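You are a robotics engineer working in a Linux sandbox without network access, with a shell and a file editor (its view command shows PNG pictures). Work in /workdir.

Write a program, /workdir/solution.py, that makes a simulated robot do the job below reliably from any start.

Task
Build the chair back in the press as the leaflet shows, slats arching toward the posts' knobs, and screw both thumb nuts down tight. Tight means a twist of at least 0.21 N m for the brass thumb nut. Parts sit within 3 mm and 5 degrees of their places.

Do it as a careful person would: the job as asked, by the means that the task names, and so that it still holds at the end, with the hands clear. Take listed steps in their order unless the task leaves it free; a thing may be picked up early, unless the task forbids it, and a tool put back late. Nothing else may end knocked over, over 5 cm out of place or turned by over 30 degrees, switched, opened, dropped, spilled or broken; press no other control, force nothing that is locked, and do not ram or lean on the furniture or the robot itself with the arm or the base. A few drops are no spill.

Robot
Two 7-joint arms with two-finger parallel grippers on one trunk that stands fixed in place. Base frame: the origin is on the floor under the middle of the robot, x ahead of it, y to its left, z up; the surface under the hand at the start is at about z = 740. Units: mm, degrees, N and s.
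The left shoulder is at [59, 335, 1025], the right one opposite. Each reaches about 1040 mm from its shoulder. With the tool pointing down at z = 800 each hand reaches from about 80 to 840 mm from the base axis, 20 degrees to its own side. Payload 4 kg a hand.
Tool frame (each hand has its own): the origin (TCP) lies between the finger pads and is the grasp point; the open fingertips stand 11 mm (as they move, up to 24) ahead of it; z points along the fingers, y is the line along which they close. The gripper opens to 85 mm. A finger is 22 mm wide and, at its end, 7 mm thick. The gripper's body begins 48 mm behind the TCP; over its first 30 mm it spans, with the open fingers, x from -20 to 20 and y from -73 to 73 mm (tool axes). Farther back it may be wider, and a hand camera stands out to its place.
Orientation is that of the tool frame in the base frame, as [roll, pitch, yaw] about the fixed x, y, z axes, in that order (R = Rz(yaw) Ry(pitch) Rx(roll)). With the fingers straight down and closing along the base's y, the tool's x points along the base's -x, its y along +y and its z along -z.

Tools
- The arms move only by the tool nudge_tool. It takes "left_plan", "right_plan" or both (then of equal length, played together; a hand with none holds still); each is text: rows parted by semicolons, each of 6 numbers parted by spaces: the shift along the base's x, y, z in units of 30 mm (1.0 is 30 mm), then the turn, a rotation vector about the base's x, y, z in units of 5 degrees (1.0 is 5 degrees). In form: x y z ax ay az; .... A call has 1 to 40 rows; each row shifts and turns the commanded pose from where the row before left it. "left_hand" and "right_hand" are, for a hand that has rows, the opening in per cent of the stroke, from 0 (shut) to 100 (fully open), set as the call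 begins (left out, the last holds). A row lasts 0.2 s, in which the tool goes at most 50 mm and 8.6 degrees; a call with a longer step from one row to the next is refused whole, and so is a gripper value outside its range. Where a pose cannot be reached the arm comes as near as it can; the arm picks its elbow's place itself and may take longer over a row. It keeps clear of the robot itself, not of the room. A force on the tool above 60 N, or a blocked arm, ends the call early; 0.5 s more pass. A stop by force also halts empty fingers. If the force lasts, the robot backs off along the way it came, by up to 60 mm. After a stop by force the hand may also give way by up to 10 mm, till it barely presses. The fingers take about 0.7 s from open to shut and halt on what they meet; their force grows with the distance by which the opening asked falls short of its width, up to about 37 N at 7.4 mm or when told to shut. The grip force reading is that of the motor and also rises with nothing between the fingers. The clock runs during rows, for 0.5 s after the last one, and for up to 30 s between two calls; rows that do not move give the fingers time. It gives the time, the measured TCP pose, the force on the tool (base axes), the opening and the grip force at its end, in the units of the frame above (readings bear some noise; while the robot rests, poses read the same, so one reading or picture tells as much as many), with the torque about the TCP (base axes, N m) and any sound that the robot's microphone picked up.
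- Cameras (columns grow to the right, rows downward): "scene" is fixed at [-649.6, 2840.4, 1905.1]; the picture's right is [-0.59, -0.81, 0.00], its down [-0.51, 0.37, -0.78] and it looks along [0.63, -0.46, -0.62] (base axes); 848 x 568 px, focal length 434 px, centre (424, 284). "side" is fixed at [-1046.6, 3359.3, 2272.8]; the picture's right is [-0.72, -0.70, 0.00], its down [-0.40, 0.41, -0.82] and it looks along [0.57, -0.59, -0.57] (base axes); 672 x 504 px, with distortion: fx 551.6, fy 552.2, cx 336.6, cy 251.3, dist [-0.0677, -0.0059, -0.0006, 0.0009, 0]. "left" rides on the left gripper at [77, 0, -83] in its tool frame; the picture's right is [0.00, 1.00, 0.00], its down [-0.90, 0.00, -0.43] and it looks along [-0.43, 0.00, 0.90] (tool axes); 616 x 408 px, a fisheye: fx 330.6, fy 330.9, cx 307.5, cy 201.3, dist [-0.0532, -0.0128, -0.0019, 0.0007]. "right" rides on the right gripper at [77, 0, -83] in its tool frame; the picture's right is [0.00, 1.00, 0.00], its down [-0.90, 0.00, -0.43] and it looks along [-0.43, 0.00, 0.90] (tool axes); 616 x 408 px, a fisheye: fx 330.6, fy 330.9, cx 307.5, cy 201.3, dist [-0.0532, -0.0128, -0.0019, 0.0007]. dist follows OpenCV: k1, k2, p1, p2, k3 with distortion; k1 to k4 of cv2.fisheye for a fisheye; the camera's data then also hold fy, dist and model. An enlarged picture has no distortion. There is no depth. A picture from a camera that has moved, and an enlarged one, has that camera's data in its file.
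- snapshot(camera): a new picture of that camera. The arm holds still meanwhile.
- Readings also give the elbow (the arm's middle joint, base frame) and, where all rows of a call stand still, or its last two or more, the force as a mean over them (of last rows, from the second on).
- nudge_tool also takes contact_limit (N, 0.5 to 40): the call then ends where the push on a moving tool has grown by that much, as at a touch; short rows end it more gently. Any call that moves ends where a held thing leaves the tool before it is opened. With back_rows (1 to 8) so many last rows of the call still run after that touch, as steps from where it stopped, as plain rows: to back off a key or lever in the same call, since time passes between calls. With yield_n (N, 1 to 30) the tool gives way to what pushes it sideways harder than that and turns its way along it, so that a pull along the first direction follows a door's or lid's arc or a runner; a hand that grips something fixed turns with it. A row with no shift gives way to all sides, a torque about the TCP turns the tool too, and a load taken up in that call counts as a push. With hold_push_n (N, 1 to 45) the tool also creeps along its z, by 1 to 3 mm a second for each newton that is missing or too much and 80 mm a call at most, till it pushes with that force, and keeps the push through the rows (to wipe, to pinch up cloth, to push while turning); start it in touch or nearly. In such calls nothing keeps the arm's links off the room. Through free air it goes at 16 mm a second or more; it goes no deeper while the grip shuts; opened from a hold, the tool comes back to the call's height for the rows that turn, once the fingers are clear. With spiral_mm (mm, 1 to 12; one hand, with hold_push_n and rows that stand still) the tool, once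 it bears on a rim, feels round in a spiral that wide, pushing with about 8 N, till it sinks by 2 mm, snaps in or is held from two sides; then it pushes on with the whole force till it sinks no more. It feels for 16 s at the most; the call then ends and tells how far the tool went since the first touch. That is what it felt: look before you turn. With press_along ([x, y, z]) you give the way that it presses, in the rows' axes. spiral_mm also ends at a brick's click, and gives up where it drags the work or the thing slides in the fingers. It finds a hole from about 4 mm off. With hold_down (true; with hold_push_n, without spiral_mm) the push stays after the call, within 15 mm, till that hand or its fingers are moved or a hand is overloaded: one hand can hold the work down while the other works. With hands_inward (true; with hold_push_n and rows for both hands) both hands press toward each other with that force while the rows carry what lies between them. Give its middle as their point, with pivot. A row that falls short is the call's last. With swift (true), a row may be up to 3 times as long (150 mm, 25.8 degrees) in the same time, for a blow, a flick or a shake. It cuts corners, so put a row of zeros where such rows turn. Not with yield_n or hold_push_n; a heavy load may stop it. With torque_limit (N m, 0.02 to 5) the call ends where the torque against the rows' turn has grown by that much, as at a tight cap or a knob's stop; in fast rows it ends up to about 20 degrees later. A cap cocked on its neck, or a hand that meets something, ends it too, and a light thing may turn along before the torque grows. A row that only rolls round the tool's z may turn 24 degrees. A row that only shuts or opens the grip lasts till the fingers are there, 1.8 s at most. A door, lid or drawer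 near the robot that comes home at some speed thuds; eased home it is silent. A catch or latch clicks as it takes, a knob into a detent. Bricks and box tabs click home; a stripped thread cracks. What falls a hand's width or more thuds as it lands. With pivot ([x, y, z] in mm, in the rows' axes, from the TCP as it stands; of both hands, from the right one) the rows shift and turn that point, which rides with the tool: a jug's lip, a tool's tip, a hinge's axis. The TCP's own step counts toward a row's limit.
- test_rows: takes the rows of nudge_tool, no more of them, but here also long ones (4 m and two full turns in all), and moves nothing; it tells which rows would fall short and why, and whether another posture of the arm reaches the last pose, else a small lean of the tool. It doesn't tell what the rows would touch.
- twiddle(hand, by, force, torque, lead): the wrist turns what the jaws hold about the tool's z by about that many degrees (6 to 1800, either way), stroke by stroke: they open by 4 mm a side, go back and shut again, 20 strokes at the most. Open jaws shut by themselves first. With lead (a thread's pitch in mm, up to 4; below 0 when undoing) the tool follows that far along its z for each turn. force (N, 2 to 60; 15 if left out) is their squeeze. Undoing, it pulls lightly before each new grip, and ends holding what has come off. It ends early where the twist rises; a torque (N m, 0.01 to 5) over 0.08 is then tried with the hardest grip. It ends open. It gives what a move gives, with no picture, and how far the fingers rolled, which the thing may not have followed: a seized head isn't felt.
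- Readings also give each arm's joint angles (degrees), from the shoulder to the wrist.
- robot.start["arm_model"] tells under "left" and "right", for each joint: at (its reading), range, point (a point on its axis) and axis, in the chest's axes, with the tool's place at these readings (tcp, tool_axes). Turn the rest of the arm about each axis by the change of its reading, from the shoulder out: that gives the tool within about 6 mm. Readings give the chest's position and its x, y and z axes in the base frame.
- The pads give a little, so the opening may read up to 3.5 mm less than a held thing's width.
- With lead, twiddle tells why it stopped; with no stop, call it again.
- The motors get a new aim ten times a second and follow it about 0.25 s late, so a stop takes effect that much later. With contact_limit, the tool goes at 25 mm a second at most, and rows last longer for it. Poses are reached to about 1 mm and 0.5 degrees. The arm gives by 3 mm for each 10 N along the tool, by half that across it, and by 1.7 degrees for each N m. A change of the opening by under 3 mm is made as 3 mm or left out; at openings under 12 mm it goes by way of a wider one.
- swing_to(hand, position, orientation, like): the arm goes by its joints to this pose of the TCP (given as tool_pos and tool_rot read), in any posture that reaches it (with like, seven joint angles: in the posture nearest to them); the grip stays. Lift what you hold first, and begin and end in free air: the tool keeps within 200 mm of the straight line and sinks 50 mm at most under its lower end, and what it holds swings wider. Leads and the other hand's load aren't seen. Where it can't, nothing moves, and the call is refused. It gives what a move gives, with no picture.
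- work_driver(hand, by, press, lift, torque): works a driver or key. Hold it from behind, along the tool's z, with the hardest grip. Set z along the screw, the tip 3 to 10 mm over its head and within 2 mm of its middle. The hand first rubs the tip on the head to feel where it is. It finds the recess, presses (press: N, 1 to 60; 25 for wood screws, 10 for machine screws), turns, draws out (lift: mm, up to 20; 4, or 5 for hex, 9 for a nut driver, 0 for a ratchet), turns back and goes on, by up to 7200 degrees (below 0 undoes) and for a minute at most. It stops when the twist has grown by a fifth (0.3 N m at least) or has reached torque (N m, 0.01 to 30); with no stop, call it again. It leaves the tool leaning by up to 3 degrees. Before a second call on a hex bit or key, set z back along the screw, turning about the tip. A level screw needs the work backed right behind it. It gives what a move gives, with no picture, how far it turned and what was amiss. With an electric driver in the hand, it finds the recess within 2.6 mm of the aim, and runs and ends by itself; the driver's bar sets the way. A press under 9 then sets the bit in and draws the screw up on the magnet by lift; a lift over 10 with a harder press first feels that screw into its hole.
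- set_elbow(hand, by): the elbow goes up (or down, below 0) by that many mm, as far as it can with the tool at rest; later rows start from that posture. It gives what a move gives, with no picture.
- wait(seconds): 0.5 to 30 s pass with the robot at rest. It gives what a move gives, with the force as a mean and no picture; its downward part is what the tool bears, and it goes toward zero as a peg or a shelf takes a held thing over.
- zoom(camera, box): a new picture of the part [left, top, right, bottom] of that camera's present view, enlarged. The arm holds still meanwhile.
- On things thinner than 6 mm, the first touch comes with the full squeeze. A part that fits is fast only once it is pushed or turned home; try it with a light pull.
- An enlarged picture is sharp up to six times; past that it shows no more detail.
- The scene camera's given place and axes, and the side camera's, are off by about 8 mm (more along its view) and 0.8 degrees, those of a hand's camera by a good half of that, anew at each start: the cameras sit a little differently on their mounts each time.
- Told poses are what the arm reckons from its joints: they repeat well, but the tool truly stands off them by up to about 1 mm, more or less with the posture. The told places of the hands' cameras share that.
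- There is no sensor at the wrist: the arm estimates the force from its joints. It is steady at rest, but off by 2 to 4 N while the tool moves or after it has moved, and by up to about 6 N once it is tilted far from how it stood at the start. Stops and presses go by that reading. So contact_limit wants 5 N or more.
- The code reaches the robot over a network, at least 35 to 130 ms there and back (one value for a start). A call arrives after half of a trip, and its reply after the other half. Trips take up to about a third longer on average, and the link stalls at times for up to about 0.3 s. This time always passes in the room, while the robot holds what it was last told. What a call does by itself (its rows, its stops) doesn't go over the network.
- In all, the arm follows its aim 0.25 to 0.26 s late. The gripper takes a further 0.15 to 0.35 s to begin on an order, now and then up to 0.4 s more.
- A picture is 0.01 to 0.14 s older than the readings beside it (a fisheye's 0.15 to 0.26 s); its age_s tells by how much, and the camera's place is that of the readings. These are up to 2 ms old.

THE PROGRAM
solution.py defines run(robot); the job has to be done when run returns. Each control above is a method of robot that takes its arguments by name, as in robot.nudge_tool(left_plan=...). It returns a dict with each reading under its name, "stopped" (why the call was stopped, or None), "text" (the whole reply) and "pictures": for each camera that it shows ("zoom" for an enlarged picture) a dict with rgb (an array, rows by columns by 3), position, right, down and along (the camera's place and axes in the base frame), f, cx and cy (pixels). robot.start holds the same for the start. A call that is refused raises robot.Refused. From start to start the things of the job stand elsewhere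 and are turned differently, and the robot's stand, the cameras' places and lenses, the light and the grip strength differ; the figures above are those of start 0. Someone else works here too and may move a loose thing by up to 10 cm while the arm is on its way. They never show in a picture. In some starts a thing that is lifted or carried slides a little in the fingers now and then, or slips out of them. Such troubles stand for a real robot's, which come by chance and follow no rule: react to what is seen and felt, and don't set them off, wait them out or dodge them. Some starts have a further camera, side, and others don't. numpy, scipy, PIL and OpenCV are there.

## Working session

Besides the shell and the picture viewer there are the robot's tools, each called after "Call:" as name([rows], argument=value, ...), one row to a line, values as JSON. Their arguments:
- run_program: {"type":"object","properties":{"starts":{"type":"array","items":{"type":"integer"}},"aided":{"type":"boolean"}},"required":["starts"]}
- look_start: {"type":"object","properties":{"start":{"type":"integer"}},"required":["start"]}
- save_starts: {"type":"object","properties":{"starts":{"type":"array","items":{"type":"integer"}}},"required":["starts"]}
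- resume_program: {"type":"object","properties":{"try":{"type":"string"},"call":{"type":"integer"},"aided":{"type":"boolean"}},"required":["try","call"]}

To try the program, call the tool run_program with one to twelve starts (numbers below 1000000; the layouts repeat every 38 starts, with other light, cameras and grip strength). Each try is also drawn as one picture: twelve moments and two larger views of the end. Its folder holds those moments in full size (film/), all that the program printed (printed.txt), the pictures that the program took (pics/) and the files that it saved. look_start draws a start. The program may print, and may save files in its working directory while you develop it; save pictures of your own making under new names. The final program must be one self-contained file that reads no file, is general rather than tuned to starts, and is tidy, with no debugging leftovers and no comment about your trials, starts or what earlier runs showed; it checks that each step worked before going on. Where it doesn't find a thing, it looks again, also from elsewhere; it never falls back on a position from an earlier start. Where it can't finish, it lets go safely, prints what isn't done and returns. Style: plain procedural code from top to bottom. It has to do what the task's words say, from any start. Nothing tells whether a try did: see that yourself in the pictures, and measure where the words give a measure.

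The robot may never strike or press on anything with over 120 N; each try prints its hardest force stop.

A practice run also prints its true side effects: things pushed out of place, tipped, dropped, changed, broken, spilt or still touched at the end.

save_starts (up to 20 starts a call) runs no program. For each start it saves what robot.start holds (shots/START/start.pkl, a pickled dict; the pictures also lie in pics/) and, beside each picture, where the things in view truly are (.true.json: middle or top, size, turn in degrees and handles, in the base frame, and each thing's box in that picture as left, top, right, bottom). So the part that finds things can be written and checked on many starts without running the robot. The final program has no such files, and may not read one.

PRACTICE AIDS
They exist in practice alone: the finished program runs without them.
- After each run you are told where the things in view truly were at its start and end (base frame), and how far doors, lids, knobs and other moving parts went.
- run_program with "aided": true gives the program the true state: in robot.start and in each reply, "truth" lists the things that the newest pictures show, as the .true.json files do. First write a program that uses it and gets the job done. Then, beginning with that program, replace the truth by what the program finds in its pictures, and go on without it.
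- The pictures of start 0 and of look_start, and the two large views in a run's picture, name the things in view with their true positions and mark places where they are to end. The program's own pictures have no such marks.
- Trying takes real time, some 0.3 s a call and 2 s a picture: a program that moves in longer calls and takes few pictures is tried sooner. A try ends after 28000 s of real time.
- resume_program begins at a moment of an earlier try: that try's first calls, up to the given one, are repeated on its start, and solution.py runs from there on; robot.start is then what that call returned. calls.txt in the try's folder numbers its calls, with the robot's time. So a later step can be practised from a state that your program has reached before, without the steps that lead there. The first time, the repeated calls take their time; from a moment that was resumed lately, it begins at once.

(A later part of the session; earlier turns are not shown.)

```bash
cd /workdir && sed -n 200,367p src/b_arm.py; cat src/e_parts.py
```

```text
                   apart(hand, angles, width, load, [joints(OTHER[hand])] if others is None else others)], axis=0)


def tracks_along(hand, angles, path, width, blocks):
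    """For those postures from which the tool can follow the path: how the joints would go, and the strain."""
    tracks, cost = angles[:, None], np.zeros(len(angles))
    for pose in [path[0]] + [pose for a, b in zip(path, path[1:]) for pose in between(a, b, 35, 8)]:
        if len(tracks):
            angles, there = settle(hand, tracks[:, -1], pose)
            keep = there & (slack(hand, angles) > 0) & (room(hand, angles, width, NOTHING, blocks, [PARKED[OTHER[hand]]]) > 0)
            cost = np.maximum(cost, strain(hand, angles))[keep]
            tracks = np.concatenate([tracks, angles[:, None]], axis=1)[keep]
    return tracks, cost


def can_follow(hand, path, width, blocks):
    return len(tracks_along(hand, joints(hand)[None], [tool(hand)] + path, width, blocks)[0]) > 0


def best_track(hand, path, width, blocks):
    """The cost of the best way for the joints to take the tool along a path, and their postures on it."""
    tracks, cost = tracks_along(hand, postures(hand, path[0]), path, width, blocks)
    if not len(tracks):
        return np.inf, None
    first = tracks[:, 0]
    centres, radii = arm_balls(hand, first, width, NOTHING)
    cost = cost + np.maximum(0, 1 - room_for(centres[:, :12], radii[:12], blocks) / 60) ** 2 * 2
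    cost = cost + np.abs(first - joints(hand)).max(axis=1) / 120 + ((first[:, 0::2] / 130) ** 2).sum(axis=1) / 2
    return cost.min(), tracks[np.argmin(cost)]


def effort(start, end):
    """How long and how wide a swing between postures is."""
    change = np.abs(np.asarray(end) - start)
    return change.max(axis=-1) + 0.4 * change[..., :4].sum(axis=-1)


def free_share(starts, targets, free):
    """For each swing between postures, the share of it that can be gone through free postures."""
    counts = np.ceil(np.abs(targets - starts).max(axis=1) / 1.6).clip(1)
    done, going = np.zeros(len(starts)), np.ones(len(starts), bool)
    while going.any():
        shares = np.minimum(1, (done[going, None] + np.arange(1, 13)) / counts[going, None])
        angles = starts[going, None] + shares[..., None] * (targets - starts)[going, None]
        steps = free(angles.reshape(-1, 7)).reshape(-1, 12).cumprod(axis=1).sum(axis=1)
        done[going] += steps
        going[going] = (steps == 12) & (done < counts)[going]
    return np.minimum(1, done / counts)


def shortened(way, free):
    """The cost and the postures of the shortest way that goes through some of a way's postures."""
    first, second = np.triu_indices(len(way), 1)
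    clear = (second == first + 1) | (free_share(way[first], way[second], free) == 1)
    best = [(0.0, [])] + [(np.inf, [])] * (len(way) - 1)
    for a, b in zip(first[clear], second[clear]):
        best[b] = min(best[b], (best[a][0] + effort(way[a], way[b]) + 20, best[a][1] + [b]))
    return best[-1][0], list(way[best[-1][1]])


def route(hand, goal, blocks, straight):
    """Postures through which the arm can swing to the goal without touching anything, or None.

    Trees of free swings are grown from both ends until they meet."""
    ends, width = np.array([joints(hand), goal]), opening(hand)
    swept = LOAD[hand][:, 3] + 0.12 * np.linalg.norm(LOAD[hand][:, :3], axis=1)      # a long load swings wide

    def spare(angles):
        poses = chain(hand, angles)[2]
        return np.c_[room(hand, angles, width, LOAD[hand], blocks), room_for(carried(poses, LOAD[hand]), swept, blocks),
                     -100 * poses[:, 2, 2] + 22]

    def free(angles):
        wanted = (tight + 1.5 * np.abs(angles[:, None] - ends).max(axis=2)[..., None]).min(axis=1)
        return (spare(angles) >= np.minimum(22, wanted)).all(axis=1)

    def grow(tree, targets):
        tips = np.array([branch[-1] for branch in tree])
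        nearest = effort(tips[:, None], targets).argmin(axis=0)
        shares = free_share(tips[nearest], targets, free)
        stops = tips[nearest] + (np.where(shares < 1, 0.7 * shares, 1)[:, None] * (targets - tips[nearest]))
        new = [tree[k] + [stop] for k, stop in zip(nearest, stops)]
        tree += [branch for branch in new if effort(*branch[-2:]) > 8]
        return new, shares == 1

    tight = spare(ends) - 2
    if straight and free_share(ends[:1], ends[1:], free)[0] == 1:
        return [goal]
    line, trees = np.linspace(*ends, 5), [[[end]] for end in ends]
    raised = [settle(hand, angles[None], shift(x=-back, z=up) @ pose, 5)[0][0]
              for angles, pose in zip(line, chain(hand, line)[2]) for up, back in ((70, 0), (140, 40), (220, 100), (60, 120))]
    for count in range(30):
        near = np.vstack([raised, line, (line + PARKED[hand]) / 2])
        targets = np.clip(CHANCE.normal(near, min(45, 4 * (count - straight) ** 2 + 1)), *limits(hand))
        mine = grow(trees[count % 2], targets)[0]
        theirs, met = grow(trees[1 - count % 2], np.array([branch[-1] for branch in mine]))
        ways = [np.array(a + b[-2::-1])[::1 - count % 2 * 2] for a, b, there in zip(mine, theirs, met) if there]
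        if ways:
            ways = sorted(ways, key=lambda way: effort(way[:-1], way[1:]).sum())[:4]
            return min((shortened(way, free) for way in ways), key=lambda result: result[0])[1]
    return None


# ---------------------------------------------------------------- moving


def swing(hand, goal):
    """Go by the joints, in pieces short enough for the tool to keep near a straight line; tells if it got there."""
    start = joints(hand)
    track = chain(hand, np.linspace(start, goal, 21))[2]
    places = track[:, :3, 3]
    if (np.linalg.norm(places - np.linspace(places[0], places[-1], 21), axis=1).max() > 150
            or places[:, 2].min() < places[[0, -1], 2].min() - 35):
        return swing(hand, (start + goal) / 2) and swing(hand, goal)
    try:
        call("swing_to", hand=hand, position=places[-1].tolist(), like=goal.tolist(),
             orientation=Rotation.from_matrix(track[-1, :3, :3]).as_euler("xyz", degrees=True).tolist())
    except NOW["robot"].Refused:
        return False
    AIM[hand] = tool(hand) if NOW["stopped"] else track[-1]
    if NOW["stopped"]:
        raise Trouble(NOW["stopped"])
    return np.abs(joints(hand) - goal).max() < 12


def travel(hand, goal, blocks):
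    """Swing to a posture; tells whether a way there was found."""
    for attempt in range(5):
        if np.abs(goal - joints(hand)).max() < 0.5:
            return True
        stops = route(hand, goal, blocks, attempt == 0)
        if stops is None:
            break
        if all(swing(hand, stop) for stop in stops):
            return not move(hand, [], rest=1)
    return False


def move(hand, poses, speed=150, width=None, rest=0, **options):
    """Take the tool along straight lines through the poses; tells whether it was stopped on the way."""
    steps = [AIM[hand]]
    for pose in poses:
        steps += between(steps[-1], pose, speed * 0.2, 8.5)
    steps += steps[-1:] * rest
    if width is not None:
        options[hand + "_hand"] = float(np.clip(width / 0.85, 0, 100))
    for first in range(0, len(steps) - 1, 40):
        piece = steps[first:first + 41]
        rows = [gap(a, b) / (30, 30, 30, 5, 5, 5) for a, b in zip(piece, piece[1:])]
        call("nudge_tool", **{hand + "_plan": ";".join(" ".join(f"{v:.5f}" for v in row) for row in rows)}, **options)
        AIM[hand] = piece[-1]
        if NOW["stopped"]:
            AIM[hand] = tool(hand)
            return True
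    return False


def grip(hand, width):
    move(hand, [], width=width, rest=1)


def move_exactly(hand, pose, span):
    """Take the tool to a pose, and make up for what it falls short by at the far end of a span."""
    move(hand, [pose], 80, rest=1)
    for _ in range(2):
        short = gap(tool(hand), pose)
        if size(short[:3]) + np.radians(size(short[3:])) * span > 0.7:
            move(hand, [nudged(AIM[hand], 0.8 * short)], rest=1)
# ---------------------------------------------------------------- the parts, each in its own frame

TABLE = 740.0
RUNG_HOLES, SLAT_SLOTS = (-167.0, -107.0, -47.0), (18.3, 78.3, 138.3)      # along a post, from its middle
CRADLES, RODS, ROD_TOP = (-115.0, 130.0), (-240.0, 240.0), 248.0            # on the press, from its middle


def block(x0, x1, y0, y1, z0, z1):
    return shift((x0 + x1) / 2, (y0 + y1) / 2, (z0 + z1) / 2), np.array([x1 - x0, y1 - y0, z1 - z0]) / 2


def holds(point, headings, width, pitches, depths, cost=0.0, liked=15):
    """Grasps (tool pose, width, cost) round a point, which the fingertips pass by one of the depths."""
    return [(aim(point, heading, pitch) @ shift(x=5 * np.sin(np.radians(pitch)), z=depth - fingertip(width)), width,
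             cost + ((pitch - liked) / 45) ** 2 + (depths[0] - depth) / 8)
            for heading in headings for pitch in pitches for depth in depths]


def odd_holds(point, headings, width, depths):
    """Grasps from all round the line along which the fingers close, for a part that lies otherwise than it should."""
    return [(aim(point, heading, pitch) @ shift(x=x, z=depth - fingertip(width)), width,
             2 + abs(x) / 8 + (depths[0] - depth) / 6)
            for heading in headings for pitch in range(0, 360, 10) for x in (-8, -4, 0, 4, 8) for depth in depths]


def rolled(grasps, angles):
    return [(turn(x=angle) @ pose, width, cost) for angle in angles for pose, width, cost in grasps]


def part(solids, marks, grasps, turns=(0,), flips=(0,), spacing=1.5, odd=()):
    """A part's shape with the blocks and balls that cover it, its grasps and the turns that leave it alike."""
    out = shape(solids, marks, spacing)
    out["blocks"] = [block(*np.c_[points.min(axis=0), points.max(axis=0)].ravel()) for points in solids]
    low, high = np.vstack(solids).min(axis=0), np.vstack(solids).max(axis=0)
    cells = np.ceil((high - low) / max(min(high - low), 14) - 0.2).clip(1).astype(int)
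    out["balls"] = np.array([[*(low + (np.array(cell) + 0.5) * (high - low) / cells), size((high - low) / cells) / 2.3]
                             for cell in np.ndindex(*cells)])
    return dict(out, grasps=grasps, odd=odd, alike=np.array([turn(z=z) @ turn(x=x) for z in turns for x in flips]))


def make_press():
    solids = [box(-39.5, 39.5, -269.5, 269.5, 0, 19.6)]
    for y in CRADLES:
        solids.append(box(-25, 25, y - 13.8, y + 13.8, 19.6, 28))
        solids += [np.array([[side * x, y + end, z] for end in (-13.8, 13.8)
                             for x, z in ((14.35, 28), (25, 28), (25, 55), (17.35, 55), (14.35, 52))]) for side in (1, -1)]
    for y, side in ((-214.3, -1), (200.8, 1)):
        solids.append(np.array([[x, y + side * out, z] for x in (-15, 15)
                                for out, z in ((0, 19.6), (14, 19.6), (14, 50), (3.4, 50), (0, 46.6))]))
    solids += [lathe([(4, 26), (4, ROD_TOP - 1.2), (2.8, ROD_TOP)], 0, y) for y in RODS]
    return part(solids, (), [], spacing=2.0)


def make_post():
    body = np.array([[x + way * inset, a * y, b * z] for x, way in ((-207, 1), (173, -1))
                     for inset, y, z in ((0, 14, 9), (3.5, 9, 14)) for a in (1, -1) for b in (1, -1)])
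    knob = lathe([(6.2, 177.3), (11, 184.6), (11.5, 191.5), (8, 200.5), (3, 206.5)])[:, ::-1]
    marks = [ring(r, z, x) for x in RUNG_HOLES for r, z in ((5, 12.4), (6.6, 14))]
    marks += [rectangle(13.1 + out, 3.1 + out, 12.4 + out, x) for x in SLAT_SLOTS for out in (0, 1.6)]
    faces = [grasp for x in (-12, -50, 25)
             for grasp in holds((x, 0, 0), (0, 180), 28, range(-30, 71, 10), (11, 7), abs(x + 12) / 30)]
    bevels = holds((-12, 0, 0), (0, 180), 32.5, range(-20, 21, 10), (7, 4), 2.0, liked=0)
    return part([body, knob], marks, rolled(faces, range(0, 360, 90)) + rolled(bevels, range(45, 360, 90)), spacing=2.0)


def make_rung():
    half = [(4.0, 69), (4.75, 68.2), (4.76, 55), (5.7, 35), (6.35, 15)]
    grasps = holds((0, 0, 55), (0,), 10.5, range(-55, 66, 10), (12, 5), liked=5)
    return part([lathe(half + [(6.5, 0)] + [(r, -z) for r, z in half])], (), grasps, range(0, 360, 15), (0, 180),
                odd=odd_holds((0, 0, 50), (0,), 10.5, (9, 4)))


def make_slat():
    body = np.array([[x, y, 53 * z] for z in np.linspace(-1, 1, 13) for y in (-3, 3)
                     for x in (-12.5, 12.5 + 12.6 * np.cos(z * np.pi / 2))])
    tenons = [np.vstack([rectangle(12.4, 3, 53 * end), rectangle(12.4, 3, 68.2 * end), rectangle(11.6, 2.2, 69 * end)])
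              for end in (1, -1)]
    grasps = holds((0, 0, 54), (0, 180), 6, range(-30, 61, 10), (12,), liked=5)
    grasps += holds((0, 0, 62), (90, -90), 25, range(-55, 66, 10), (6, 4), cost=1.0)
    odd = odd_holds((0, 0, 60), (90, -90), 25, (5, 1.5)) + odd_holds((0, 0, 54), (0, 180), 6, (9,))
    return part([body] + tenons, (), grasps, flips=(0, 180), odd=odd)


def make_saddle():
    solids = [box(-14, 14, -25, 25, 0, 12), box(-14, 14, 14.5, 25, -12, 0), box(-14, 14, -25, -14.5, -12, 0)]
    grasps = holds((0, 0, 2), (0,), 50, range(-20, 61, 10), (10, 6))
    grasps += holds((0, 0, 9), (90,), 28, range(-20, 61, 10), (6, 3), cost=0.5)
    odd = odd_holds((0, 0, 1), (0,), 50, (9, 5)) + odd_holds((0, 0, 6), (90,), 28, (8, 4))
    return part(solids, (), grasps, (0, 180), odd=odd)


def make_bar():
    grasps = [grasp for x in (0, -40, 40)
              for grasp in holds((x, 0, 0), (0,), 30, (*range(-30, 51, 10), 54, 57), (7, 4, 1), abs(x) / 25)]
    marks = [ring(5, 10 * side, x)[::side] for x in RODS for side in (1, -1)]
    return part([box(-260, 260, -15, 15, -10, 10)], marks, grasps, (0, 180), (0, 180), 2.0,
                rolled(holds((0, 0, 0), (0,), 20, range(-30, 51, 10), (7, 1)), (90,)))


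def make_washer():
    grasps = holds((0, 0, 0), (0,), 24, range(-30, 66, 10), (5,), liked=35)
    return part([lathe([(12, -1.5), (12, 1.5)])], [ring(4.5, 1.5), ring(4.5, -1.5)[::-1]], grasps, range(0, 360, 15), (0, 180),
                1.0, odd_holds((0, 0, 0), (0,), 24, (2, 0, -1)))


def make_nut():
    solids = [lathe([(16, -2.5), (16, 7.5)], sides=12), lathe([(9, -7.5), (9, -2.5)])]
    grasps = holds((0, 0, 1), (15,), 31, range(-30, 66, 10), (6, 3), liked=25)
    return part(solids, [ring(4.3, 7.5), ring(4.3, -7.5)[::-1]], grasps, range(0, 360, 30), spacing=1.0,
                odd=odd_holds((0, 0, 2.5), (15,), 31, (6, 3)))


def make_leaflet():
    """A card that leans back on an easel, from the middle of its foot."""
    lean = turn(y=26)
    out = part([np.vstack([apply(lean, box(0, 1, -210, 210, 0, 300)), rectangle(70, 210, 0, 75)])], (), [], spacing=6.0)
    pose, half = block(-4, 140, -214, 214, -10, 305)
    return dict(out, blocks=[(lean @ pose, half)])


def make_fingers():
    """The outlines that a hand's camera sees on the wide open fingers, in the tool's frame."""
    lines = [np.array([[x, 42.75, z] for x, z in ((-11, -26.3), (11, -26.3), (11, 9.2), (9, 11.2), (-9, 11.2), (-11, 9.2))]),
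             np.array([[11, y, z] for y, z in ((44.3, -26.3), (49.4, -26.3), (49.4, 8), (44.3, 8))]),
             np.array([[x, y, -26.3] for x, y in ((11, 42.75), (-11, 42.75), (-11, 44.3), (11, 44.3))])]
    return shape([], lines + [line[::-1] * (1, -1, 1) for line in lines], 1.5)


PARTS = {"fingers": make_fingers(), "press": make_press(), "post": make_post(), "rung": make_rung(), "slat": make_slat(),
         "saddle": make_saddle(), "bar": make_bar(), "washer": make_washer(), "nut": make_nut(), "leaflet": make_leaflet(),
         "rack": part([np.vstack([box(-62.5, 62.5, -80, 80, 0, 20), rectangle(60.5, 78, 22)])], (), [], spacing=2.0),
         "rest": part([box(-60, 60, -30, 30, 0, 3), box(-41, -29, -22, 22, 3, 15), box(29, 41, -22, 22, 3, 15)],
                      (), [], (0, 180))}
LYING = {      # how things are laid out on the table
    "rack": [turn(z=0), turn(z=180)], "rest": [turn(z=0)], "bar": [shift(z=10)], "saddle": [shift(z=12)],
    "nut": [shift(z=7.5)], "post": [turn(z=z) @ shift(17, 0, 14) @ turn(x=180) for z in (0, 180)]}
UPSET = {      # how else parts may come to lie; upended, they have another outline
    "rung": [shift(z=6.5) @ turn(y=90)],
    "slat": [shift(z=3) @ turn(z=90) @ turn(x=90)],
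    "washer": [shift(z=1.5)],
    "nut": [shift(z=7.5) @ turn(x=180)],
    "nut upended": [turn(z=z) @ shift(-2.5, 0, 15.5) @ turn(y=90) @ turn(z=15) for z in (0, 180)],
    "saddle": [shift(z=12) @ turn(x=180), shift(z=14) @ turn(y=90), shift(z=14) @ turn(y=-90)],
    "saddle upended": [turn(z=z) @ shift(z=25) @ turn(x=90) for z in range(0, 360, 90)],
    "bar": [],
    "bar upended": [shift(z=15) @ turn(x=90)],
    "post": [shift(17, 0, 14) @ turn(x=x) for x in (0, 90, -90)]
    + [turn(z=z) @ shift(17, 0, 16.3) @ turn(x=135) for z in (0, 180)]}

# How a long part is tipped over an edge: where along it and how wide and deep it is gripped, the tool's first lean and
# its sweep, and the angle by which the part then comes to rest.
Roll = namedtuple("Roll", "along width depths first sweep angle")
ROLLS = {"post": Roll(188, 23, (4, 2.5), -23, 45, 45), "bar": Roll(0, 20, (-3,), 0, 55, 90)}
```

```bash
cd /workdir && cat src/f_find.py src/g_plan.py
```

```text
# ---------------------------------------------------------------- spotting things on the table

CELL = 2.5
PALE, RUDDY = np.float32([1.6, 0, -1]), np.float32([3, -2.4, -0.6])      # mixes of tones in which things stand out
Outline = namedtuple("Outline", "line rims mix step sweep", defaults=(180,))


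def closed(corners):
    return np.vstack([corners, corners[:1]])[:, :2]


OUTLINES = {      # the line round a lying thing, the heights of its lower and upper rim, the step and sweep of its yaw
    "press": Outline(closed(rectangle(39.5, 269.5, 0)), (0, 19.6), RUDDY, 1.0),
    "leaflet": Outline(np.array([[0, 210], [0, 70], [0, -70], [0, -210]]), (0, 0), np.float32([0.3, 0.3, 0.3]), 1.0),
    "rack": Outline(closed(rectangle(62.5, 80, 0)), (0, 22), RUDDY, 4.0),
    "rest": Outline(closed(rectangle(60, 30, 0)), (0, 3), PALE, 5.0),
    "bar": Outline(closed(rectangle(260, 15, 0)), (0, 20), PALE, 1.0),
    "post": Outline(closed(rectangle(190, 14, 0)), (4, 24), PALE, 1.25),
    "saddle": Outline(closed(rectangle(14, 25, 0)), (4, 24), RUDDY, 10.0),
    "nut": Outline(closed(ring(15.8, 0)), (2, 14), PALE, 180.0),
    "bar upended": Outline(closed(rectangle(260, 10, 0)), (0, 30), PALE, 1.0),
    "saddle upended": Outline(closed(rectangle(14, 12, 0)), (2, 50), RUDDY, 15.0, 90),
    "nut upended": Outline(closed(rectangle(5, 14, 0)), (10, 20), PALE, 15.0),
    "washer": Outline(closed(ring(12, 0)), (0, 3), PALE, 180.0),
    "rung": Outline(closed(np.array([(69, -4.8), (69, 4.8), (0, 6.4), (-69, 4.8), (-69, -4.8), (0, -6.4)])),
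                    (6, 6), PALE, 2.5),
    "slat": Outline(closed(np.array([(69, -12.5), (69, 12.5), (53, 12.5), (27, 21.5), (0, 25), (-27, 21.5),
                                     (-53, 12.5), (-69, 12.5), (-69, -12.5)])), (0, 6), RUDDY, 2.5, 360)}


def cells_behind(shot, grid, points):
    """Where on a level grid (column, row) the points seem to lie in a picture."""
    eye = camera_of(shot)[:3, 3]
    cast = eye + (points - eye) * (eye[2] - grid[0, 0, 2]) / np.maximum(eye[2] - points[:, 2:], 5)
    return np.clip((cast - grid[0, 0])[:, 1::-1] / CELL, -20000, 20000).round().astype(np.int32)


def covered(shot, grid, solids, spots):
    """Which cells of a level grid lie behind any of the solids (point sets), or next to any of the spots."""
    mask = np.zeros(grid.shape[:2], np.uint8)
    for points in solids:
        if points[:, 2].min() < camera_of(shot)[2, 3] - 5:
            cv2.fillConvexPoly(mask, cv2.convexHull(cells_behind(shot, grid, points)), 1)
    for column, row in cells_behind(shot, grid, spots).tolist():
        cv2.circle(mask, (column, row), 1, 1, -1)
    return mask > 0


def rim_maps(kind, shots, low, high, known, fallen, ground):
    """For 24 directions, how much each place looks like the rim of a thing whose side faces that way.

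    A fallen part may lie on other things, so it may be lighter or darker than its ground."""
    mix = np.c_[PALE, RUDDY] if fallen else np.c_[OUTLINES[kind].mix, np.zeros(3, np.float32)]
    xs, ys = (np.arange(a, b, CELL) for a, b in zip(low, high))
    level = np.stack(np.meshgrid(xs, ys, [ground], indexing="ij"), axis=-1)[:, :, 0]
    total, weight = (np.full((24, len(xs), len(ys)), value, np.float32) for value in (0.03, 0.1))
    solids = [apply(pose, points) for part, pose in known for points in part["solids"]]
    solids = [points for points in solids if not fallen or points[:, 2].max() > ground + 32]
    corners = unit([p for p in itertools.product((-1, 0, 1), repeat=3) if any(p)])
    for shot in shots:
        toward = (camera_of(shot)[:3, 3] - level).astype(np.float32)
        sharpness = np.minimum(1, 0.9 * shot["f"] ** 2 * toward[..., 2] / np.linalg.norm(toward, axis=2) ** 3)
        arms = [ball[:3] + (ball[3] + 2) * corners for ball in shot["arms"]]
        edges = np.vstack([np.zeros((0, 3))] + [apply(pose, part["points"][visible_edges(part, pose, shot, ())[0]])
                                                for part, pose in known if fallen])
        views = []
        for grid in (level + (0, 0, z) for z in OUTLINES[kind].rims):
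            pixels = project(shot, grid).astype(np.float32)
            view = cv2.remap(shot["tone"] @ mix, pixels[..., 0], pixels[..., 1], cv2.INTER_LINEAR)
            slope = np.stack(np.gradient(cv2.GaussianBlur(view, (0, 0), 0.8), axis=(0, 1)), axis=-1)
            seen = in_picture(shot, grid) & ~covered(shot, grid, solids + arms, edges)
            views.append((slope, (slope ** 2).sum(axis=(2, 3)), sharpness * seen))
        for k, way in enumerate(ring(1, 0)[:, :2].astype(np.float32)):
            facing = toward[..., :2] @ way > 0
            for (slope, steep, seen), side in zip(views, (facing, ~facing)):
                rise = slope[..., 0] * way[0] + slope[..., 1] * way[1]
                fall = ((rise if fallen else np.minimum(0, rise)) ** 2).sum(axis=2)
                total[k] += seen * side * fall / (3 * steep - 2 * fall + 0.035 ** 2)
                weight[k] += seen * side
    return total / weight


def sides_of(line):
    """Points along an outline with the way that it faces there, gathered by the quarter that they face."""
    sides = {}
    for a, b in zip(line, line[1:]):
        facing, count = np.degrees(np.arctan2(a[0] - b[0], b[1] - a[1])), int(np.clip(size(b - a) / 7, 1, 16))
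        sides.setdefault(round(facing / 90) % 4, []).extend(
            (a + (b - a) * (k + 0.5) / count, facing) for k in range(count))
    return list(sides.values())


def spot(kind, shots, low, high, known, least=0.45, fallen=False, ground=TABLE):
    """The places between two corners where a thing's outline shows at least so plainly, the plainest first."""
    outline, maps = OUTLINES[kind], rim_maps(kind, shots, low, high, known, fallen, ground)
    sides, (rows, columns) = sides_of(outline.line), maps.shape[1:]
    pad = int(np.linalg.norm(outline.line, axis=1).max() / CELL) + 2
    maps = np.pad(maps, ((0, 0), (pad, pad), (pad, pad)), constant_values=0.1)
    best, yaws = np.zeros((2, rows, columns), np.float32)
    for yaw in np.arange(0, outline.sweep, outline.step) - 90:
        spin, score = turn(z=yaw)[:2, :2], 1.0
        for side in sides:
            total = np.zeros((rows, columns), np.float32)
            for point, facing in side:
                row, column = np.round(spin @ point / CELL).astype(int) + pad
                total += maps[round((facing + yaw) / 15) % 24, row:row + rows, column:column + columns]
            score = score * (total / len(side) + 0.05) ** (len(side) ** 0.5 / sum(len(s) ** 0.5 for s in sides))
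        yaws[score > best], best = yaw, np.maximum(best, score)
    while best.max() > least:
        row, column = np.unravel_index(np.argmax(best), best.shape)
        yield shift(low[0] + row * CELL, low[1] + column * CELL, ground) @ turn(z=yaws[row, column])
        cv2.circle(best, (int(column), int(row)), 10, 0.0, -1)
# ---------------------------------------------------------------- choosing a grasp

THINGS = {}      # name -> pose of each thing whose place is known; a name begins with the thing's kind
BACK_OFF, LIFT = 70.0, 50.0
Reach = namedtuple("Reach", "cost pose width track")


def kind_of(name):
    return name.split()[0]


def part_of(name):
    return PARTS[kind_of(name)]


def span_of(name):
    """How far a part reaches from its middle."""
    return np.linalg.norm(part_of(name)["points"], axis=1).max()


def stances_of(name):
    """For each outline that a part may show, the ways in which it then lies."""
    return {key: LYING.get(key, []) + ways for key, ways in UPSET.items() if kind_of(key) == kind_of(name)}


def ways_of(name):
    return [way for ways in stances_of(name).values() for way in ways]


def alike_nearest(name, place, pose):
    """Of the poses in which a part fills a place alike, the one that is turned most like the given pose."""
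    return min(place @ part_of(name)["alike"], key=lambda each: size(gap(each, pose)[3:]))


def things_but(*names):
    return [(part_of(name), pose) for name, pose in THINGS.items() if name not in names]


def solid_blocks(*names):
    """The blocks that cover all known things but the named ones."""
    return [(place @ pose, half) for thing, place in things_but(*names) for pose, half in thing["blocks"]]


def blocks_but(*names):
    """What the arms must keep clear of: the room round the press, and all known things but the named ones."""
    press = THINGS["press"]
    fixed = [block(-345, 600, -600, 1500, -120, 1.2), block(-1500, 1500, -700, -486, -700, 1500),
             block(115, 330, 395, 900, 0, 290), block(330, 500, -700, 1500, 0, 1500),
             block(-330, 330, 545, 1300, 0, 330)]
    if "rack" not in THINGS:
        fixed += [block(-400, 200, -500, 600, 0, 160), block(90, 330, -420, 120, 0, 290)]
    return [(press @ pose, half) for pose, half in fixed] + [block(-260, -110, -90, 90, 0, 2200)] + solid_blocks(*names)


def hand_room(poses, width, blocks):
    balls = hand_balls(width)
    return room_for(carried(poses, balls), balls[:, 3], blocks)


def pick_path(pose, lift=LIFT):
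    return [pose @ shift(z=-BACK_OFF), pose, shift(z=lift) @ pose]


def place_path(pose, drop):
    return [shift(z=drop) @ pose, pose, pose @ shift(z=-BACK_OFF)]


def rough_costs(hand, name, poses, height, width, blocks, part_pose):
    """For tool poses at a part, a quick cost (infinite where the hand won't fit) and the opening to come with."""
    cost, wide = np.full(len(poses), np.inf), np.zeros(len(poses))
    reach = np.array([stretch(hand, p) for p in (poses, shift(z=height) @ poses, poses @ shift(z=-BACK_OFF))])
    index = np.flatnonzero((reach.min(axis=0) > 262) & (reach.max(axis=0) < 729) & (poses[:, 2, 2] < -0.2))
    for some in (blocks[:1], blocks):
        if len(index):
            index = index[hand_room(poses[index], width, some) > 0]
    own = [(part_pose @ pose, half) for pose, half in part_of(name)["blocks"]]
    for extra in (6, 10, 16):
        if not len(index):
            break
        ways = [poses[index] @ shift(z=-back) for back in (0, 12, 25, 45)]
        spare = np.min([hand_room(way, width + extra, blocks) for way in ways], axis=0)
        index = index[(spare > 0) & (hand_room(poses[index], width + extra, own) > -1)]
        cost[index], wide[index] = (16 - extra) / 5, width + extra
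    across = np.maximum(0, poses[:, 1, 3] * -SIDE[hand] - 60) / 200
    return cost + across + np.maximum(0, reach.max(axis=0) - 660) / 25 + np.maximum(0, 340 - reach.min(axis=0)) / 40, wide


def facing(hand, poses):
    """A small cost for tool poses whose camera is not on the side away from the shoulder."""
    away = unit((poses[:, :3, 3] - shoulder_of(hand)) * (1, 1, 0))
    return 0.5 * (1 - (unit(poses[:, :3, 0] * (1, 1, 0)) * away).sum(axis=1))


def reachable(hand, poses, costs, widths, path, height, blocks):
    """Those of the likeliest tool poses at a part that the arm can come to and leave again."""
    order = [k for k in np.argsort(costs + facing(hand, poses))[:5] if np.isfinite(costs[k])]
    tried = [(k, *best_track(hand, path(poses[k], height), widths[k], blocks)) for k in order]
    return [Reach(costs[k] + cost, poses[k], widths[k], track) for k, cost, track in tried if track is not None]


def choose_grasp(name, start, goal, drop, grasps):
    """The best of the grasps for taking a part from a pose and lowering it by `drop` to its goal, or None."""
    alike, blocks, options = part_of(name)["alike"], blocks_but(name), []
    for hand, (grasp, width, cost) in itertools.product(HANDS, grasps):
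        picks, places = start @ alike @ grasp, goal @ alike @ grasp
        if max(picks[:, 2, 2].min(), places[:, 2, 2].min()) < -0.2:
            pick_cost, pick_wide = rough_costs(hand, name, picks, LIFT, width, blocks, start)
            if np.isfinite(pick_cost.min()):
                place_cost, place_wide = rough_costs(hand, name, places, drop, width, blocks, goal)
                options.append((cost + pick_cost.min() + place_cost.min(), cost, hand, grasp, width,
                                (picks, pick_cost, pick_wide, pick_path, LIFT),
                                (places, place_cost, place_wide, place_path, drop)))
    best = {"cost": np.inf}
    for count, (rough, cost, hand, grasp, width, *ends) in enumerate(sorted(options, key=lambda option: option[0])):
        if rough + 1.0 >= best["cost"] or (count > 12 and "hand" in best):
            break
        for pick, place in itertools.product(*(reachable(hand, *end, blocks) for end in ends)):
            total = cost + pick.cost + place.cost + effort(pick.track[-1], place.track[0]) * span_of(name) / 30000
            if total < best["cost"]:
                best = {"cost": total, "name": name, "hand": hand, "width": width, "held": inv(grasp),
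                        "pick": pick.pose, "pick width": pick.width,
                        "goal": place.pose @ inv(grasp), "place width": place.width}
    return best if "hand" in best else None


def plan_move(name, start, goal, drop):
    return (choose_grasp(name, start, goal, drop, part_of(name)["grasps"])
            or choose_grasp(name, start, goal, drop, part_of(name)["odd"]))


def upset(name, pose, goal):
    """By how many degrees a part must be tipped to lie as it does at its goal."""
    return np.degrees(np.arccos(np.clip(((pose @ part_of(name)["alike"])[:, 2, :3] @ goal[2, :3]).max(), -1, 1)))


def plan_roll(name, pose, goal, drop):
    """The hand, the tool's path and the pose after, for tipping a long part on the table toward its goal; or None."""
    roll, blocks, options = ROLLS.get(kind_of(name)), blocks_but(name), []
    if not roll or pose[2, 3] > TABLE + 18 or abs(pose[2, 0]) > 0.02:
        return None
    level = shift(*apply(pose, (roll.along, 0, 0))) @ turn(z=yaw_of(pose))
    _, across, height = apply(inv(level) @ pose, part_of(name)["solids"][0]).T
    for way in (1, -1):
        edge = level @ shift(0, -way * np.abs(across[height < height.min() + 2]).max(), height.min())
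        *stroke, whole = (edge @ turn(x=way * x) @ inv(edge) for x in [*np.linspace(0, roll.sweep, 7), roll.angle])
        if upset(name, whole @ pose, goal) > upset(name, pose, goal) - 20 and not plan_move(name, whole @ pose, goal, drop):
            continue
        grasps = holds((0, 0, 0), (0, 180), roll.width, (-15, 0, 15, 30), roll.depths, liked=0)
        for hand, (grasp, _, cost) in itertools.product(HANDS, rolled(grasps, [way * roll.first])):
            path = [tipped @ level @ grasp for tipped in stroke]
            path = [path[0] @ shift(z=-BACK_OFF), *path, path[-1] @ shift(z=-BACK_OFF)]
            cost += best_track(hand, path, roll.width + 7, blocks)[0] + max(0, -SIDE[hand] * level[1, 3]) / 100
            options += [(cost, hand, path, whole @ pose)] * bool(np.isfinite(cost))
    return min(options, key=lambda option: option[0])[1:] if options else None


def stopovers(name, way):
    """Poses in which a part could lie in this way on the table, those with most room round them first."""
    press, balls = THINGS["press"], part_of(name)["balls"]
    poses = np.array([press @ shift(x, y) @ turn(z=yaw) @ way for x in range(-300, -99, 25)
                      for y in range(-330, 331, 30) for yaw in CHANCE.uniform(0, 360, 4)])
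    edge, half = block(-900, -365, -900, 900, 0, 900)
    spare = room_for(carried(poses, balls), balls[:, 3], blocks_but(name)[1:] + [(press @ edge, half)])
    order = np.argsort(np.abs(poses[:, 1, 3]) / 10 - spare + CHANCE.normal(0, 4, len(poses)))
    return poses[order[spare[order] > 15][:12]]


def plan_stopover(name, goal, drop):
    """A plan for laying a part down so that it can then be taken to its goal, or at least lies nearer its way up."""
    start, nearer = THINGS[name], None
    for way in sorted(ways_of(name), key=lambda way: upset(name, way, goal)):
        gain = upset(name, start, goal) - upset(name, way, goal)
        for pose in stopovers(name, way) if gain > -30 else ():
            plan = plan_move(name, start, pose, LIFT)
            if plan and (plan_move(name, pose, goal, drop) or plan_roll(name, pose, goal, drop)):
                return plan
            if gain > 45:
                nearer = nearer or plan
    return nearer


# ---------------------------------------------------------------- bringing the hands into place


def look_at(hand, points, toward, distance, others=()):
    """Bring a free hand's camera to bear on the points, out of the other arm's way; tells whether it got there."""
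    blocks = blocks_but()
    goal = viewpoint(hand, points, np.array(toward, float), distance, blocks, [joints(OTHER[hand]), *others])
    if goal is None or not travel(hand, goal, blocks):
        return False
    if opening(hand) < 80:
        grip(hand, 85)
    return True


def far_end(name, pose, hand):
    """The end of a long part that this hand's camera should watch: the lower one, or that on its side."""
    points = apply(pose, part_of(name)["points"])
    return points[np.argmax(0.2 * SIDE[hand] * points[:, 1] - points[:, 2])]


def watch(hand, point, toward, others=()):
    return look_at(hand, point + box(-40, 40, -60, 60, -30, 50), np.multiply(toward, (1, SIDE[hand], 1)), 330, others)


def park(hand):
    return travel(hand, PARKED[hand], blocks_but())


def go(hand, path, width, name):
    """Bring a hand to where a path begins, in a posture from which it can follow it; the other arm makes way."""
    track, other = best_track(hand, path, width, blocks_but(name))[1], OTHER[hand]
    if track is None:
        raise Trouble(f"cannot reach there for the {kind_of(name)}")
    passed = np.vstack([np.linspace(joints(hand), track[0], 8)[1:], track])
    for attempt in range(3):
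        if attempt or apart(hand, passed, width, LOAD[hand], [joints(other)]).min() < 25:
            if not park(other) and park(hand):
                park(other)
        if apart(hand, track, width, LOAD[hand], [joints(other)]).min() > 0 and travel(hand, track[0], blocks_but()):
            return track
    raise Trouble(f"found no free way for the {kind_of(name)}")
```

```bash
cd /workdir && cat src/h_survey.py
```

```text
# ---------------------------------------------------------------- the survey

WAYS = np.eye(6)
BENCH = (280, -600), (950, 560)
VIEWS = [("left", (-280, 40, 200, 480), (-0.35, -0.1, 1)), ("right", (-300, -40, -260, 260), (-0.1, -0.1, 1)),
         ("right", (-330, 110, -470, -170), (-0.25, 0.25, 1)), ("right", (-40, 150, -450, 0), (-0.2, 0, 1)),
         ("left", (-330, -40, -150, 400), (0, 0.3, 1)), ("left", (-100, 150, 0, 500), (-0.3, 0, 1))]
RIDERS = {f"{kind} {k}": ("rack", shift(x, 55 * (k - 1), 78)) for kind, x in (("rung", -32.8), ("slat", 32.8)) for k in range(3)}
RIDERS.update({f"washer {k}": ("rest", shift(70 * k - 35, 0, 16.5)) for k in range(2)})      # what stands on what
NAMES = ["rack", "bar", "post 0", "post 1", "rest", "saddle 0", "saddle 1", "nut 0", "nut 1", *RIDERS]
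LAST_SEEN = {}      # name -> the last pose of a thing that went astray
FALLEN = set()      # the kinds of parts that may lie upset, or on other things


def hand_for(y):
    return "left" if y > 0 else "right"


def close_up(hand, name, pose):
    return enlarge(hand, in_sight(hand, part_of(name), pose, things_but(name)))


def on_table(spread, angle):
    """The ways in which a thing that stands on something level may be off."""
    return WAYS[[0, 1, 5]] * np.array([[spread], [spread], [angle]])


def across_view(shot, point, spread):
    """The two shifts that a picture shows well."""
    ray = unit(point - camera_of(shot)[:3, 3])
    aside = unit(np.cross(ray, camera_of(shot)[:3, 1]))
    return np.c_[[aside, np.cross(ray, aside)], np.zeros((2, 3))] * spread


def centre_camera(hand, shots, spread):
    """Find where a camera sits on its mount from pictures of its own open fingers."""
    axes = (shots[0]["tool"] @ LENS[hand]["mount"])[:3, :3].T
    bare = [dict(shot, arms=shot["arms"][:0]) for shot in shots]
    pose = fit(PARTS["fingers"], shots[0]["tool"], bare, np.c_[axes, np.zeros((3, 3))] * np.array(spread)[:, None])[0]
    MOUNT_ERROR[hand][:3] += axes @ (shots[0]["tool"] - pose)[:3, 3]


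def calibrate(finger_shots, press_shots):
    """Fit the press's place and both cameras' mounts together; each picture may be off a little by itself."""
    press = THINGS["press"]
    slips = [fit(PARTS["press"], press, [shot], across_view(shot, press[:3, 3], 9), scanned=2)[0] - press
             for shot in press_shots]
    state = np.r_[MOUNT_ERROR["right"], MOUNT_ERROR["left"], np.zeros(3), np.array(slips)[:, :3, 3].ravel()]
    spread = np.r_[np.tile([6, 6, 6, 0.5, 0.5, 0.5], 2), 30, 30, 5, np.full(3 * len(slips), 0.4)]
    for width in (1.5, 1.0, 0.7, 0.5, 0.4, 0.3):
        normal, pull = np.diag(1 / spread ** 2), -state / spread ** 2
        for k, shot in enumerate(press_shots + finger_shots):
            mount = 6 * HANDS.index(shot["hand"])
            if k < len(slips):
                thing, pose = PARTS["press"], nudged(press, state[12:15] @ on_table(1, 1) + state[15 + 3 * k:][:3] @ WAYS[:3])
                ways = zip([12, 13, 14, *range(15 + 3 * k, 18 + 3 * k)], WAYS[[0, 1, 5, 0, 1, 2]])
            else:
                thing, pose, ways, shot = PARTS["fingers"], shot["tool"], [], dict(shot, arms=shot["arms"][:0])
            profile = edge_profiles(thing, pose, shot, (), 4.0)
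            if profile:
                slope = np.zeros((len(profile["local"]), len(state)))
                for column, way in ways:
                    slope[:, column] = offsets_of(profile, nudged(pose, 0.01 * way)) * 100
                for column, way in enumerate(WAYS, mount):
                    slope[:, column] = offsets_of(profile, pose, MOUNT_ERROR[shot["hand"]] + 0.01 * way) * 100
                way, weight = pull_of(profile, np.zeros(len(slope)), width * (1 if k < len(slips) else 0.4))
                normal, pull = normal + slope.T @ (slope * weight[:, None]), pull + slope.T @ (way * weight)
        state = state + np.linalg.solve(normal, pull)
        MOUNT_ERROR.update(right=state[:6], left=state[6:12])
    THINGS["press"] = nudged(press, state[12:15] @ on_table(1, 1))


def find_press():
    """Find the press, and learn from it and from the fingers how the cameras truly sit."""
    wide, fingers = [], []
    for hand in HANDS:
        AIM[hand], shot = tool(hand), first_shot(hand)
        centre_camera(hand, [shot], (9, 9, 14))
        points = PARTS["fingers"]["points"]
        close = [zoomed for side in (1, -1) for zoomed in enlarge(hand, apply(tool(hand), points[points[:, 1] * side > 0]), 4)]
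        centre_camera(hand, close, (2.5, 2.5, 4))
        wide, fingers = wide + [shot], fingers + close
    THINGS["press"] = next(spot("press", wide, *BENCH, [], 0))
    for _ in range(4):
        guess, close = THINGS["press"], []
        for hand, toward in itertools.product(HANDS, ((-0.5, 0.6, 1), (-0.3, -0.1, 1))):
            half = apply(guess, box(-40, 40, -60 * SIDE[hand], 270 * SIDE[hand], 0, 30))
            if look_at(hand, half, np.multiply(toward, (1, SIDE[hand], 1)), 360):
                wide.append(snapshot(hand))
                close += enlarge(hand, half)
        THINGS["press"] = next(spot("press", wide, *BENCH, [], 0.55), guess)
        if close and THINGS["press"] is not guess and size(gap(guess, THINGS["press"])[:3]) < 25:
            for _ in range(2):
                calibrate(fingers, close)
            corners = apply(THINGS["press"], [(45, -480, 0), (280, 180, 0)])[:, :2]
            THINGS["leaflet"] = next(spot("leaflet", wide, *corners, things_but(), 0))
            return
        wide = wide[-4:]
    raise Trouble("did not find the press")


def loaded(name):
    """A thing's shape together with the parts that still ride on it."""
    riders = [(part_of(rider), pose) for rider, (carrier, pose) in RIDERS.items() if carrier == name]
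    return joined([(part_of(name), np.eye(4))] + riders)


def riders_of(name):
    return [rider for rider, (carrier, _) in RIDERS.items() if carrier == name]


def note(name, pose):
    THINGS[name] = pose
    THINGS.update({rider: pose @ RIDERS[rider][1] for rider in riders_of(name)})


def forget(name):
    for each in [name] + riders_of(name):
        LAST_SEEN[each] = THINGS.pop(each)


def missing():
    return [name for name in NAMES if name not in THINGS and name not in RIDERS]


def vacant(place):
    """Whether a place lies on the bench and is not taken by anything known."""
    x, y, _ = apply(inv(THINGS["press"]), place[:3, 3])
    return -345 < x < 260 and y > -490 and room_for(place[None, None, :3, 3], np.zeros(1), solid_blocks())[0] > 8


def recognise(hand, name, place):
    """The pose of a thing whose outline seems to lie at a place, if a closer look bears that out."""
    thing, whole = loaded(name), planned_shot(hand)
    points = np.vstack([apply(place @ way, thing["points"][::7]) for way in LYING[kind_of(name)]])
    if (in_picture(whole, points) & ~behind(points, camera_of(whole)[:3, 3], whole["arms"])).mean() < 0.9:
        return None
    shots, ways = enlarge(hand, points), on_table(6, min(15, 1.5 * OUTLINES[kind_of(name)].step))
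    fits = [fit(thing, place @ way, shots, ways, things_but()) for way in LYING[kind_of(name)]]
    pose, sure, _ = max(fits, key=lambda result: result[2])
    return pose if sure > SURE else None


def survey():
    """Find the things that are laid out as usual, from one viewpoint after another, first round where they were."""
    views = [(hand, apply(THINGS["press"], box(*area, 0, 0)), toward, 480) for hand, area, toward in VIEWS] * 3
    for x, y in [LAST_SEEN[name][:2, 3] for name in missing() if name in LAST_SEEN][:1]:
        views.insert(0, (hand_for(y), box(-110, 110, -110, 110, 0, 0) + (x, y, TABLE), (-0.2, 0, 1), 400))
    shots = []
    for count, (hand, points, toward, distance) in enumerate(views):
        names = [name for name in missing() if kind_of(name) in set(LYING) - FALLEN]
        if not names:
            return
        if count > len(VIEWS):
            toward = toward + CHANCE.normal(0, 0.35, 3) * (1, 1, 0)
            park(OTHER[hand])
        if not look_at(hand, points, toward, distance):
            continue
        shots = shots[-2:] + [snapshot(hand)]
        low, high = points.min(axis=0)[:2] - 200, points.max(axis=0)[:2] + 200
        for kind in dict.fromkeys(kind_of(name) for name in names):
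            wanted = [name for name in names if kind_of(name) == kind]
            if kind in ("rest", "saddle", "nut") and count < len(VIEWS) and {"bar", "post 0", "post 1"} & set(missing()):
                break
            for place in itertools.islice(filter(vacant, spot(kind, shots, low, high, things_but())), len(wanted) + 1):
                pose = recognise(hand, wanted[0], place) if wanted else None
                if pose is not None:
                    note(wanted.pop(0), pose)


def look_for(name, pose, shots):
    """A part's pose in the pictures, if it is seen at about the given one; else None."""
    def ways(spread):
        return WAYS * np.array([[4], [4], [spread]] + [[min(8, 200 / span_of(name))]] * 3)

    pose, sure, _ = fit_near_or_far(part_of(name), pose, shots, ways, things_but(name))
    return pose if sure > SURE else None


def known_at(name, pose):
    """Whether another part of the same kind is known to be at about this pose."""
    return any(kind_of(other) == kind_of(name) and size(gap(pose, THINGS[other])[:3]) < 5 for other in THINGS)


def glimpse(hand, name, stance, place):
    """The evidence for a fallen part at a place in a closer picture, its likeliest poses there, and that picture."""
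    thing, poses = part_of(name), [place @ way for way in stances_of(name)[stance]]
    shots = enlarge(hand, np.vstack([apply(pose, thing["points"][::7]) for pose in poses]), 12)
    fits = [fit(thing, pose, shots, on_table(6, min(15, 2 * OUTLINES[stance].step))) for pose in poses]
    fits.sort(key=lambda result: -result[2])
    return fits[0][2], [pose for pose, _, _ in fits[:4]], shots


def examine(hand, name, place, poses, shots):
    """Look at a glimpsed part from another side, which tells how high and how tilted it lies; its pose, or None."""
    thing, ray = part_of(name), unit(camera_of(shots[0])[:3, 3] - place[:3, 3])
    points = np.vstack([apply(shift(*rise * ray) @ pose, thing["points"][::15]) for pose in poses for rise in (0, 30)])
    sides = place[:3, :3] @ ring(1, 1, sides=8).T
    for side in sorted(sides.T, key=lambda side: unit(side) @ ray + abs(side @ place[:3, 0]) / 4 + side[0] / 5):
        if look_at(hand, points, side, 280) and unit(camera_of(planned_shot(hand))[:3, 3] - place[:3, 3]) @ ray < 0.87:
            break
    shots, results = shots + enlarge(hand, points), []
    along = unit(place[:3, 0] - (place[:3, 0] @ ray) * ray)
    axes = np.array([along, np.cross(ray, along), ray])
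    shifts, turns = np.c_[axes, np.zeros((3, 3))], np.c_[np.zeros((3, 3)), axes]
    tilt = min(25, 1500 / span_of(name))
    for flat in poses:
        pose = fit(thing, shift(*15 * ray) @ flat, shots, [20 * shifts[2], tilt * turns[1], 25 * turns[0]])[0]
        fine = np.vstack([4 * shifts[:2], tilt / 4 * turns[1:], 2 * shifts[2], 6 * turns[0]])
        pose, sure, evidence = fit(thing, pose, shots, fine, things_but())
        points = apply(pose, thing["points"])
        possible = (points[:, 2].min() > TABLE - 7 and room_for(points[None], np.zeros(len(points)), solid_blocks()) > -5
                    and not known_at(name, pose))
        lies_flat = place[2, 3] == TABLE and pose[2, 3] < flat[2, 3] + 4
        results.append((evidence, sure > SURE and possible, flat if lies_flat else pose))
    _, good, pose = max(results, key=lambda result: result[0])
    return pose if good else None


def look_round(name, pose):
    """Look with both hands for a part that may sit askew at about a pose; gives its pose, or None."""
    thing, shots = part_of(name), []
    for hand in sorted(HANDS, key=lambda hand: -SIDE[hand] * pose[1, 3]):
        if watch(hand, far_end(name, pose, hand), (-0.8, 0.7, 1)):
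            shots += enlarge(hand, in_sight(hand, thing, pose, things_but(name)), 20)
    spokes = thing["points"] @ pose[:3, :3].T
    steps = np.array([260 / np.linalg.norm(np.cross(spokes, axis), axis=1).max() for axis in np.eye(3)])
    tilts = np.array(sorted(itertools.product(range(-6, 7), range(-6, 7), [0]), key=size)) * steps
    ways = WAYS * np.r_[9, 9, 14, steps / 2][:, None]
    fits = [fit(thing, nudged(pose, np.r_[0, 0, 0, tilt]), shots, ways, things_but(name))
            for tilt in tilts[np.linalg.norm(tilts, axis=1) < 26][:35]]
    pose, sure, _ = max(fits, key=lambda result: result[2])
    return pose if sure > SURE else None


def look_about(hand, name, middle):
    """Look for a fallen part round a point, on the table or at that point's height; gives its pose, or None."""
    shots, corners, glimpses = [snapshot(hand)], (middle[:2] - (200, 280), middle[:2] + (200, 280)), []
    for stance in stances_of(name):
        places = list(itertools.islice(spot(stance, shots, *corners, things_but(), 0.4, True, middle[2]), 30))
        count = 1 if stance != kind_of(name) else 3
        places = places[:count] + list(filter(vacant, places[count:]))[:count]
        glimpses += [(place, *glimpse(hand, name, stance, place)) for place in places]
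    glimpses = [each for each in glimpses if each[1] > 10 and not known_at(name, each[2][0])]
    for place, _, poses, shots in sorted(glimpses, key=lambda each: -each[1])[:4]:
        pose = examine(hand, name, place, poses, shots)
        if pose is not None:
            return pose
    return None


def hunt(name):
    """Find a part that may have fallen: in a place that it was near, then farther and farther round that."""
    press, last = THINGS["press"], LAST_SEEN.get(name, THINGS["press"])
    places = [press @ step.place for step in STEPS if step.kind == kind_of(name) and not part_at(step)]
    places = [place for place in places if size(gap(place, last)[:2]) < 45] + [last] * (name in LAST_SEEN)
    pose = look_round(name, places[0]) if places else None
    below = np.r_[last[:2, 3], TABLE]
    middles = [(x, y, 0) for x in (-260, -100, 60) for y in range(-380, 521, 225)]
    top = max((apply(THINGS[each], part_of(each)["points"])[:, 2].max() for each in BUILT), default=TABLE)
    middles += [(0, y, top - TABLE - 12) for y in (-130, 130) if top > TABLE]
    middles = sorted(apply(press, middles), key=lambda middle: size((middle - below)[:2]))
    for count, middle in enumerate([below] * 2 + middles * 2):
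        hand = hand_for(middle[1] + CHANCE.normal(0, 100))
        toward = (-0.2, 0, 1) + CHANCE.normal(0, 0.3 * (count > 0), 3) * (1, 1, 0)
        if pose is None and park(OTHER[hand]) and look_at(hand, middle + box(-90, 90, -130, 130, 0, 0), toward, 400):
            pose = look_about(hand, name, middle)
    if pose is None:
        raise Trouble(f"did not find a {kind_of(name)}")
    note(name, pose)


def dark_holes(pose, shots):
    """How many of a post's six holes show darker than the wood on either side of them."""
    points = apply(pose, [[(x + step, 0, 13.5) for step in (0, -22, 22)] for x in RUNG_HOLES + SLAT_SLOTS])
    dark = np.zeros(len(points), bool)
    for shot in shots:
        seen = in_picture(shot, points).all(axis=1) & (unit(camera_of(shot)[:3, 3] - points[:, 0]) @ pose[:3, 2] > 0.3)
        columns, rows = project(shot, points[seen]).round().astype(int).transpose(2, 0, 1)
        tone = shot["tone"][rows, columns].mean(axis=2)
        dark[seen] |= tone[:, 0] < tone[:, 1:].min(axis=1) - 0.3
    return dark.sum()


def look_over(name):
    """Look at a post from both sides, to make sure which face has the holes and which end the knob."""
    pose, hand = THINGS[name], hand_for(THINGS[name][1, 3])
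    poses = [pose @ shift(-17) @ turn(z=z) @ turn(x=x) @ shift(17) for z in (0, 180) for x in range(0, 360, 90)]
    points, worth = apply(pose, box(-241, 207, -14, 14, -14, 14)), -5.0 * np.array(poses)[:, 2, 2]
    for side in (1, -1):
        if look_at(hand, points, UP + 0.7 * side * np.cross(UP, pose[:3, 0]), 380):
            shots = enlarge(hand, np.vstack([apply(each, PARTS["post"]["points"][::7]) for each in poses[::4]]))
            fits = [fit(PARTS["post"], each, shots, on_table(5, 1), things_but(name)) for each in poses]
            worth += [evidence + 100 * (dark_holes(each, shots) > 3) for each, _, evidence in fits]
    THINGS[name] = poses[np.argmax(worth)]


def search():
    """Find all things whose places are not known."""
    posts = [name for name in missing() if kind_of(name) == "post"]
    survey()
    for name in missing():
        if kind_of(name) not in UPSET:
            raise Trouble(f"did not find the {kind_of(name)} that holds small parts")
        hunt(name)
    for name in posts:
        look_over(name)
```

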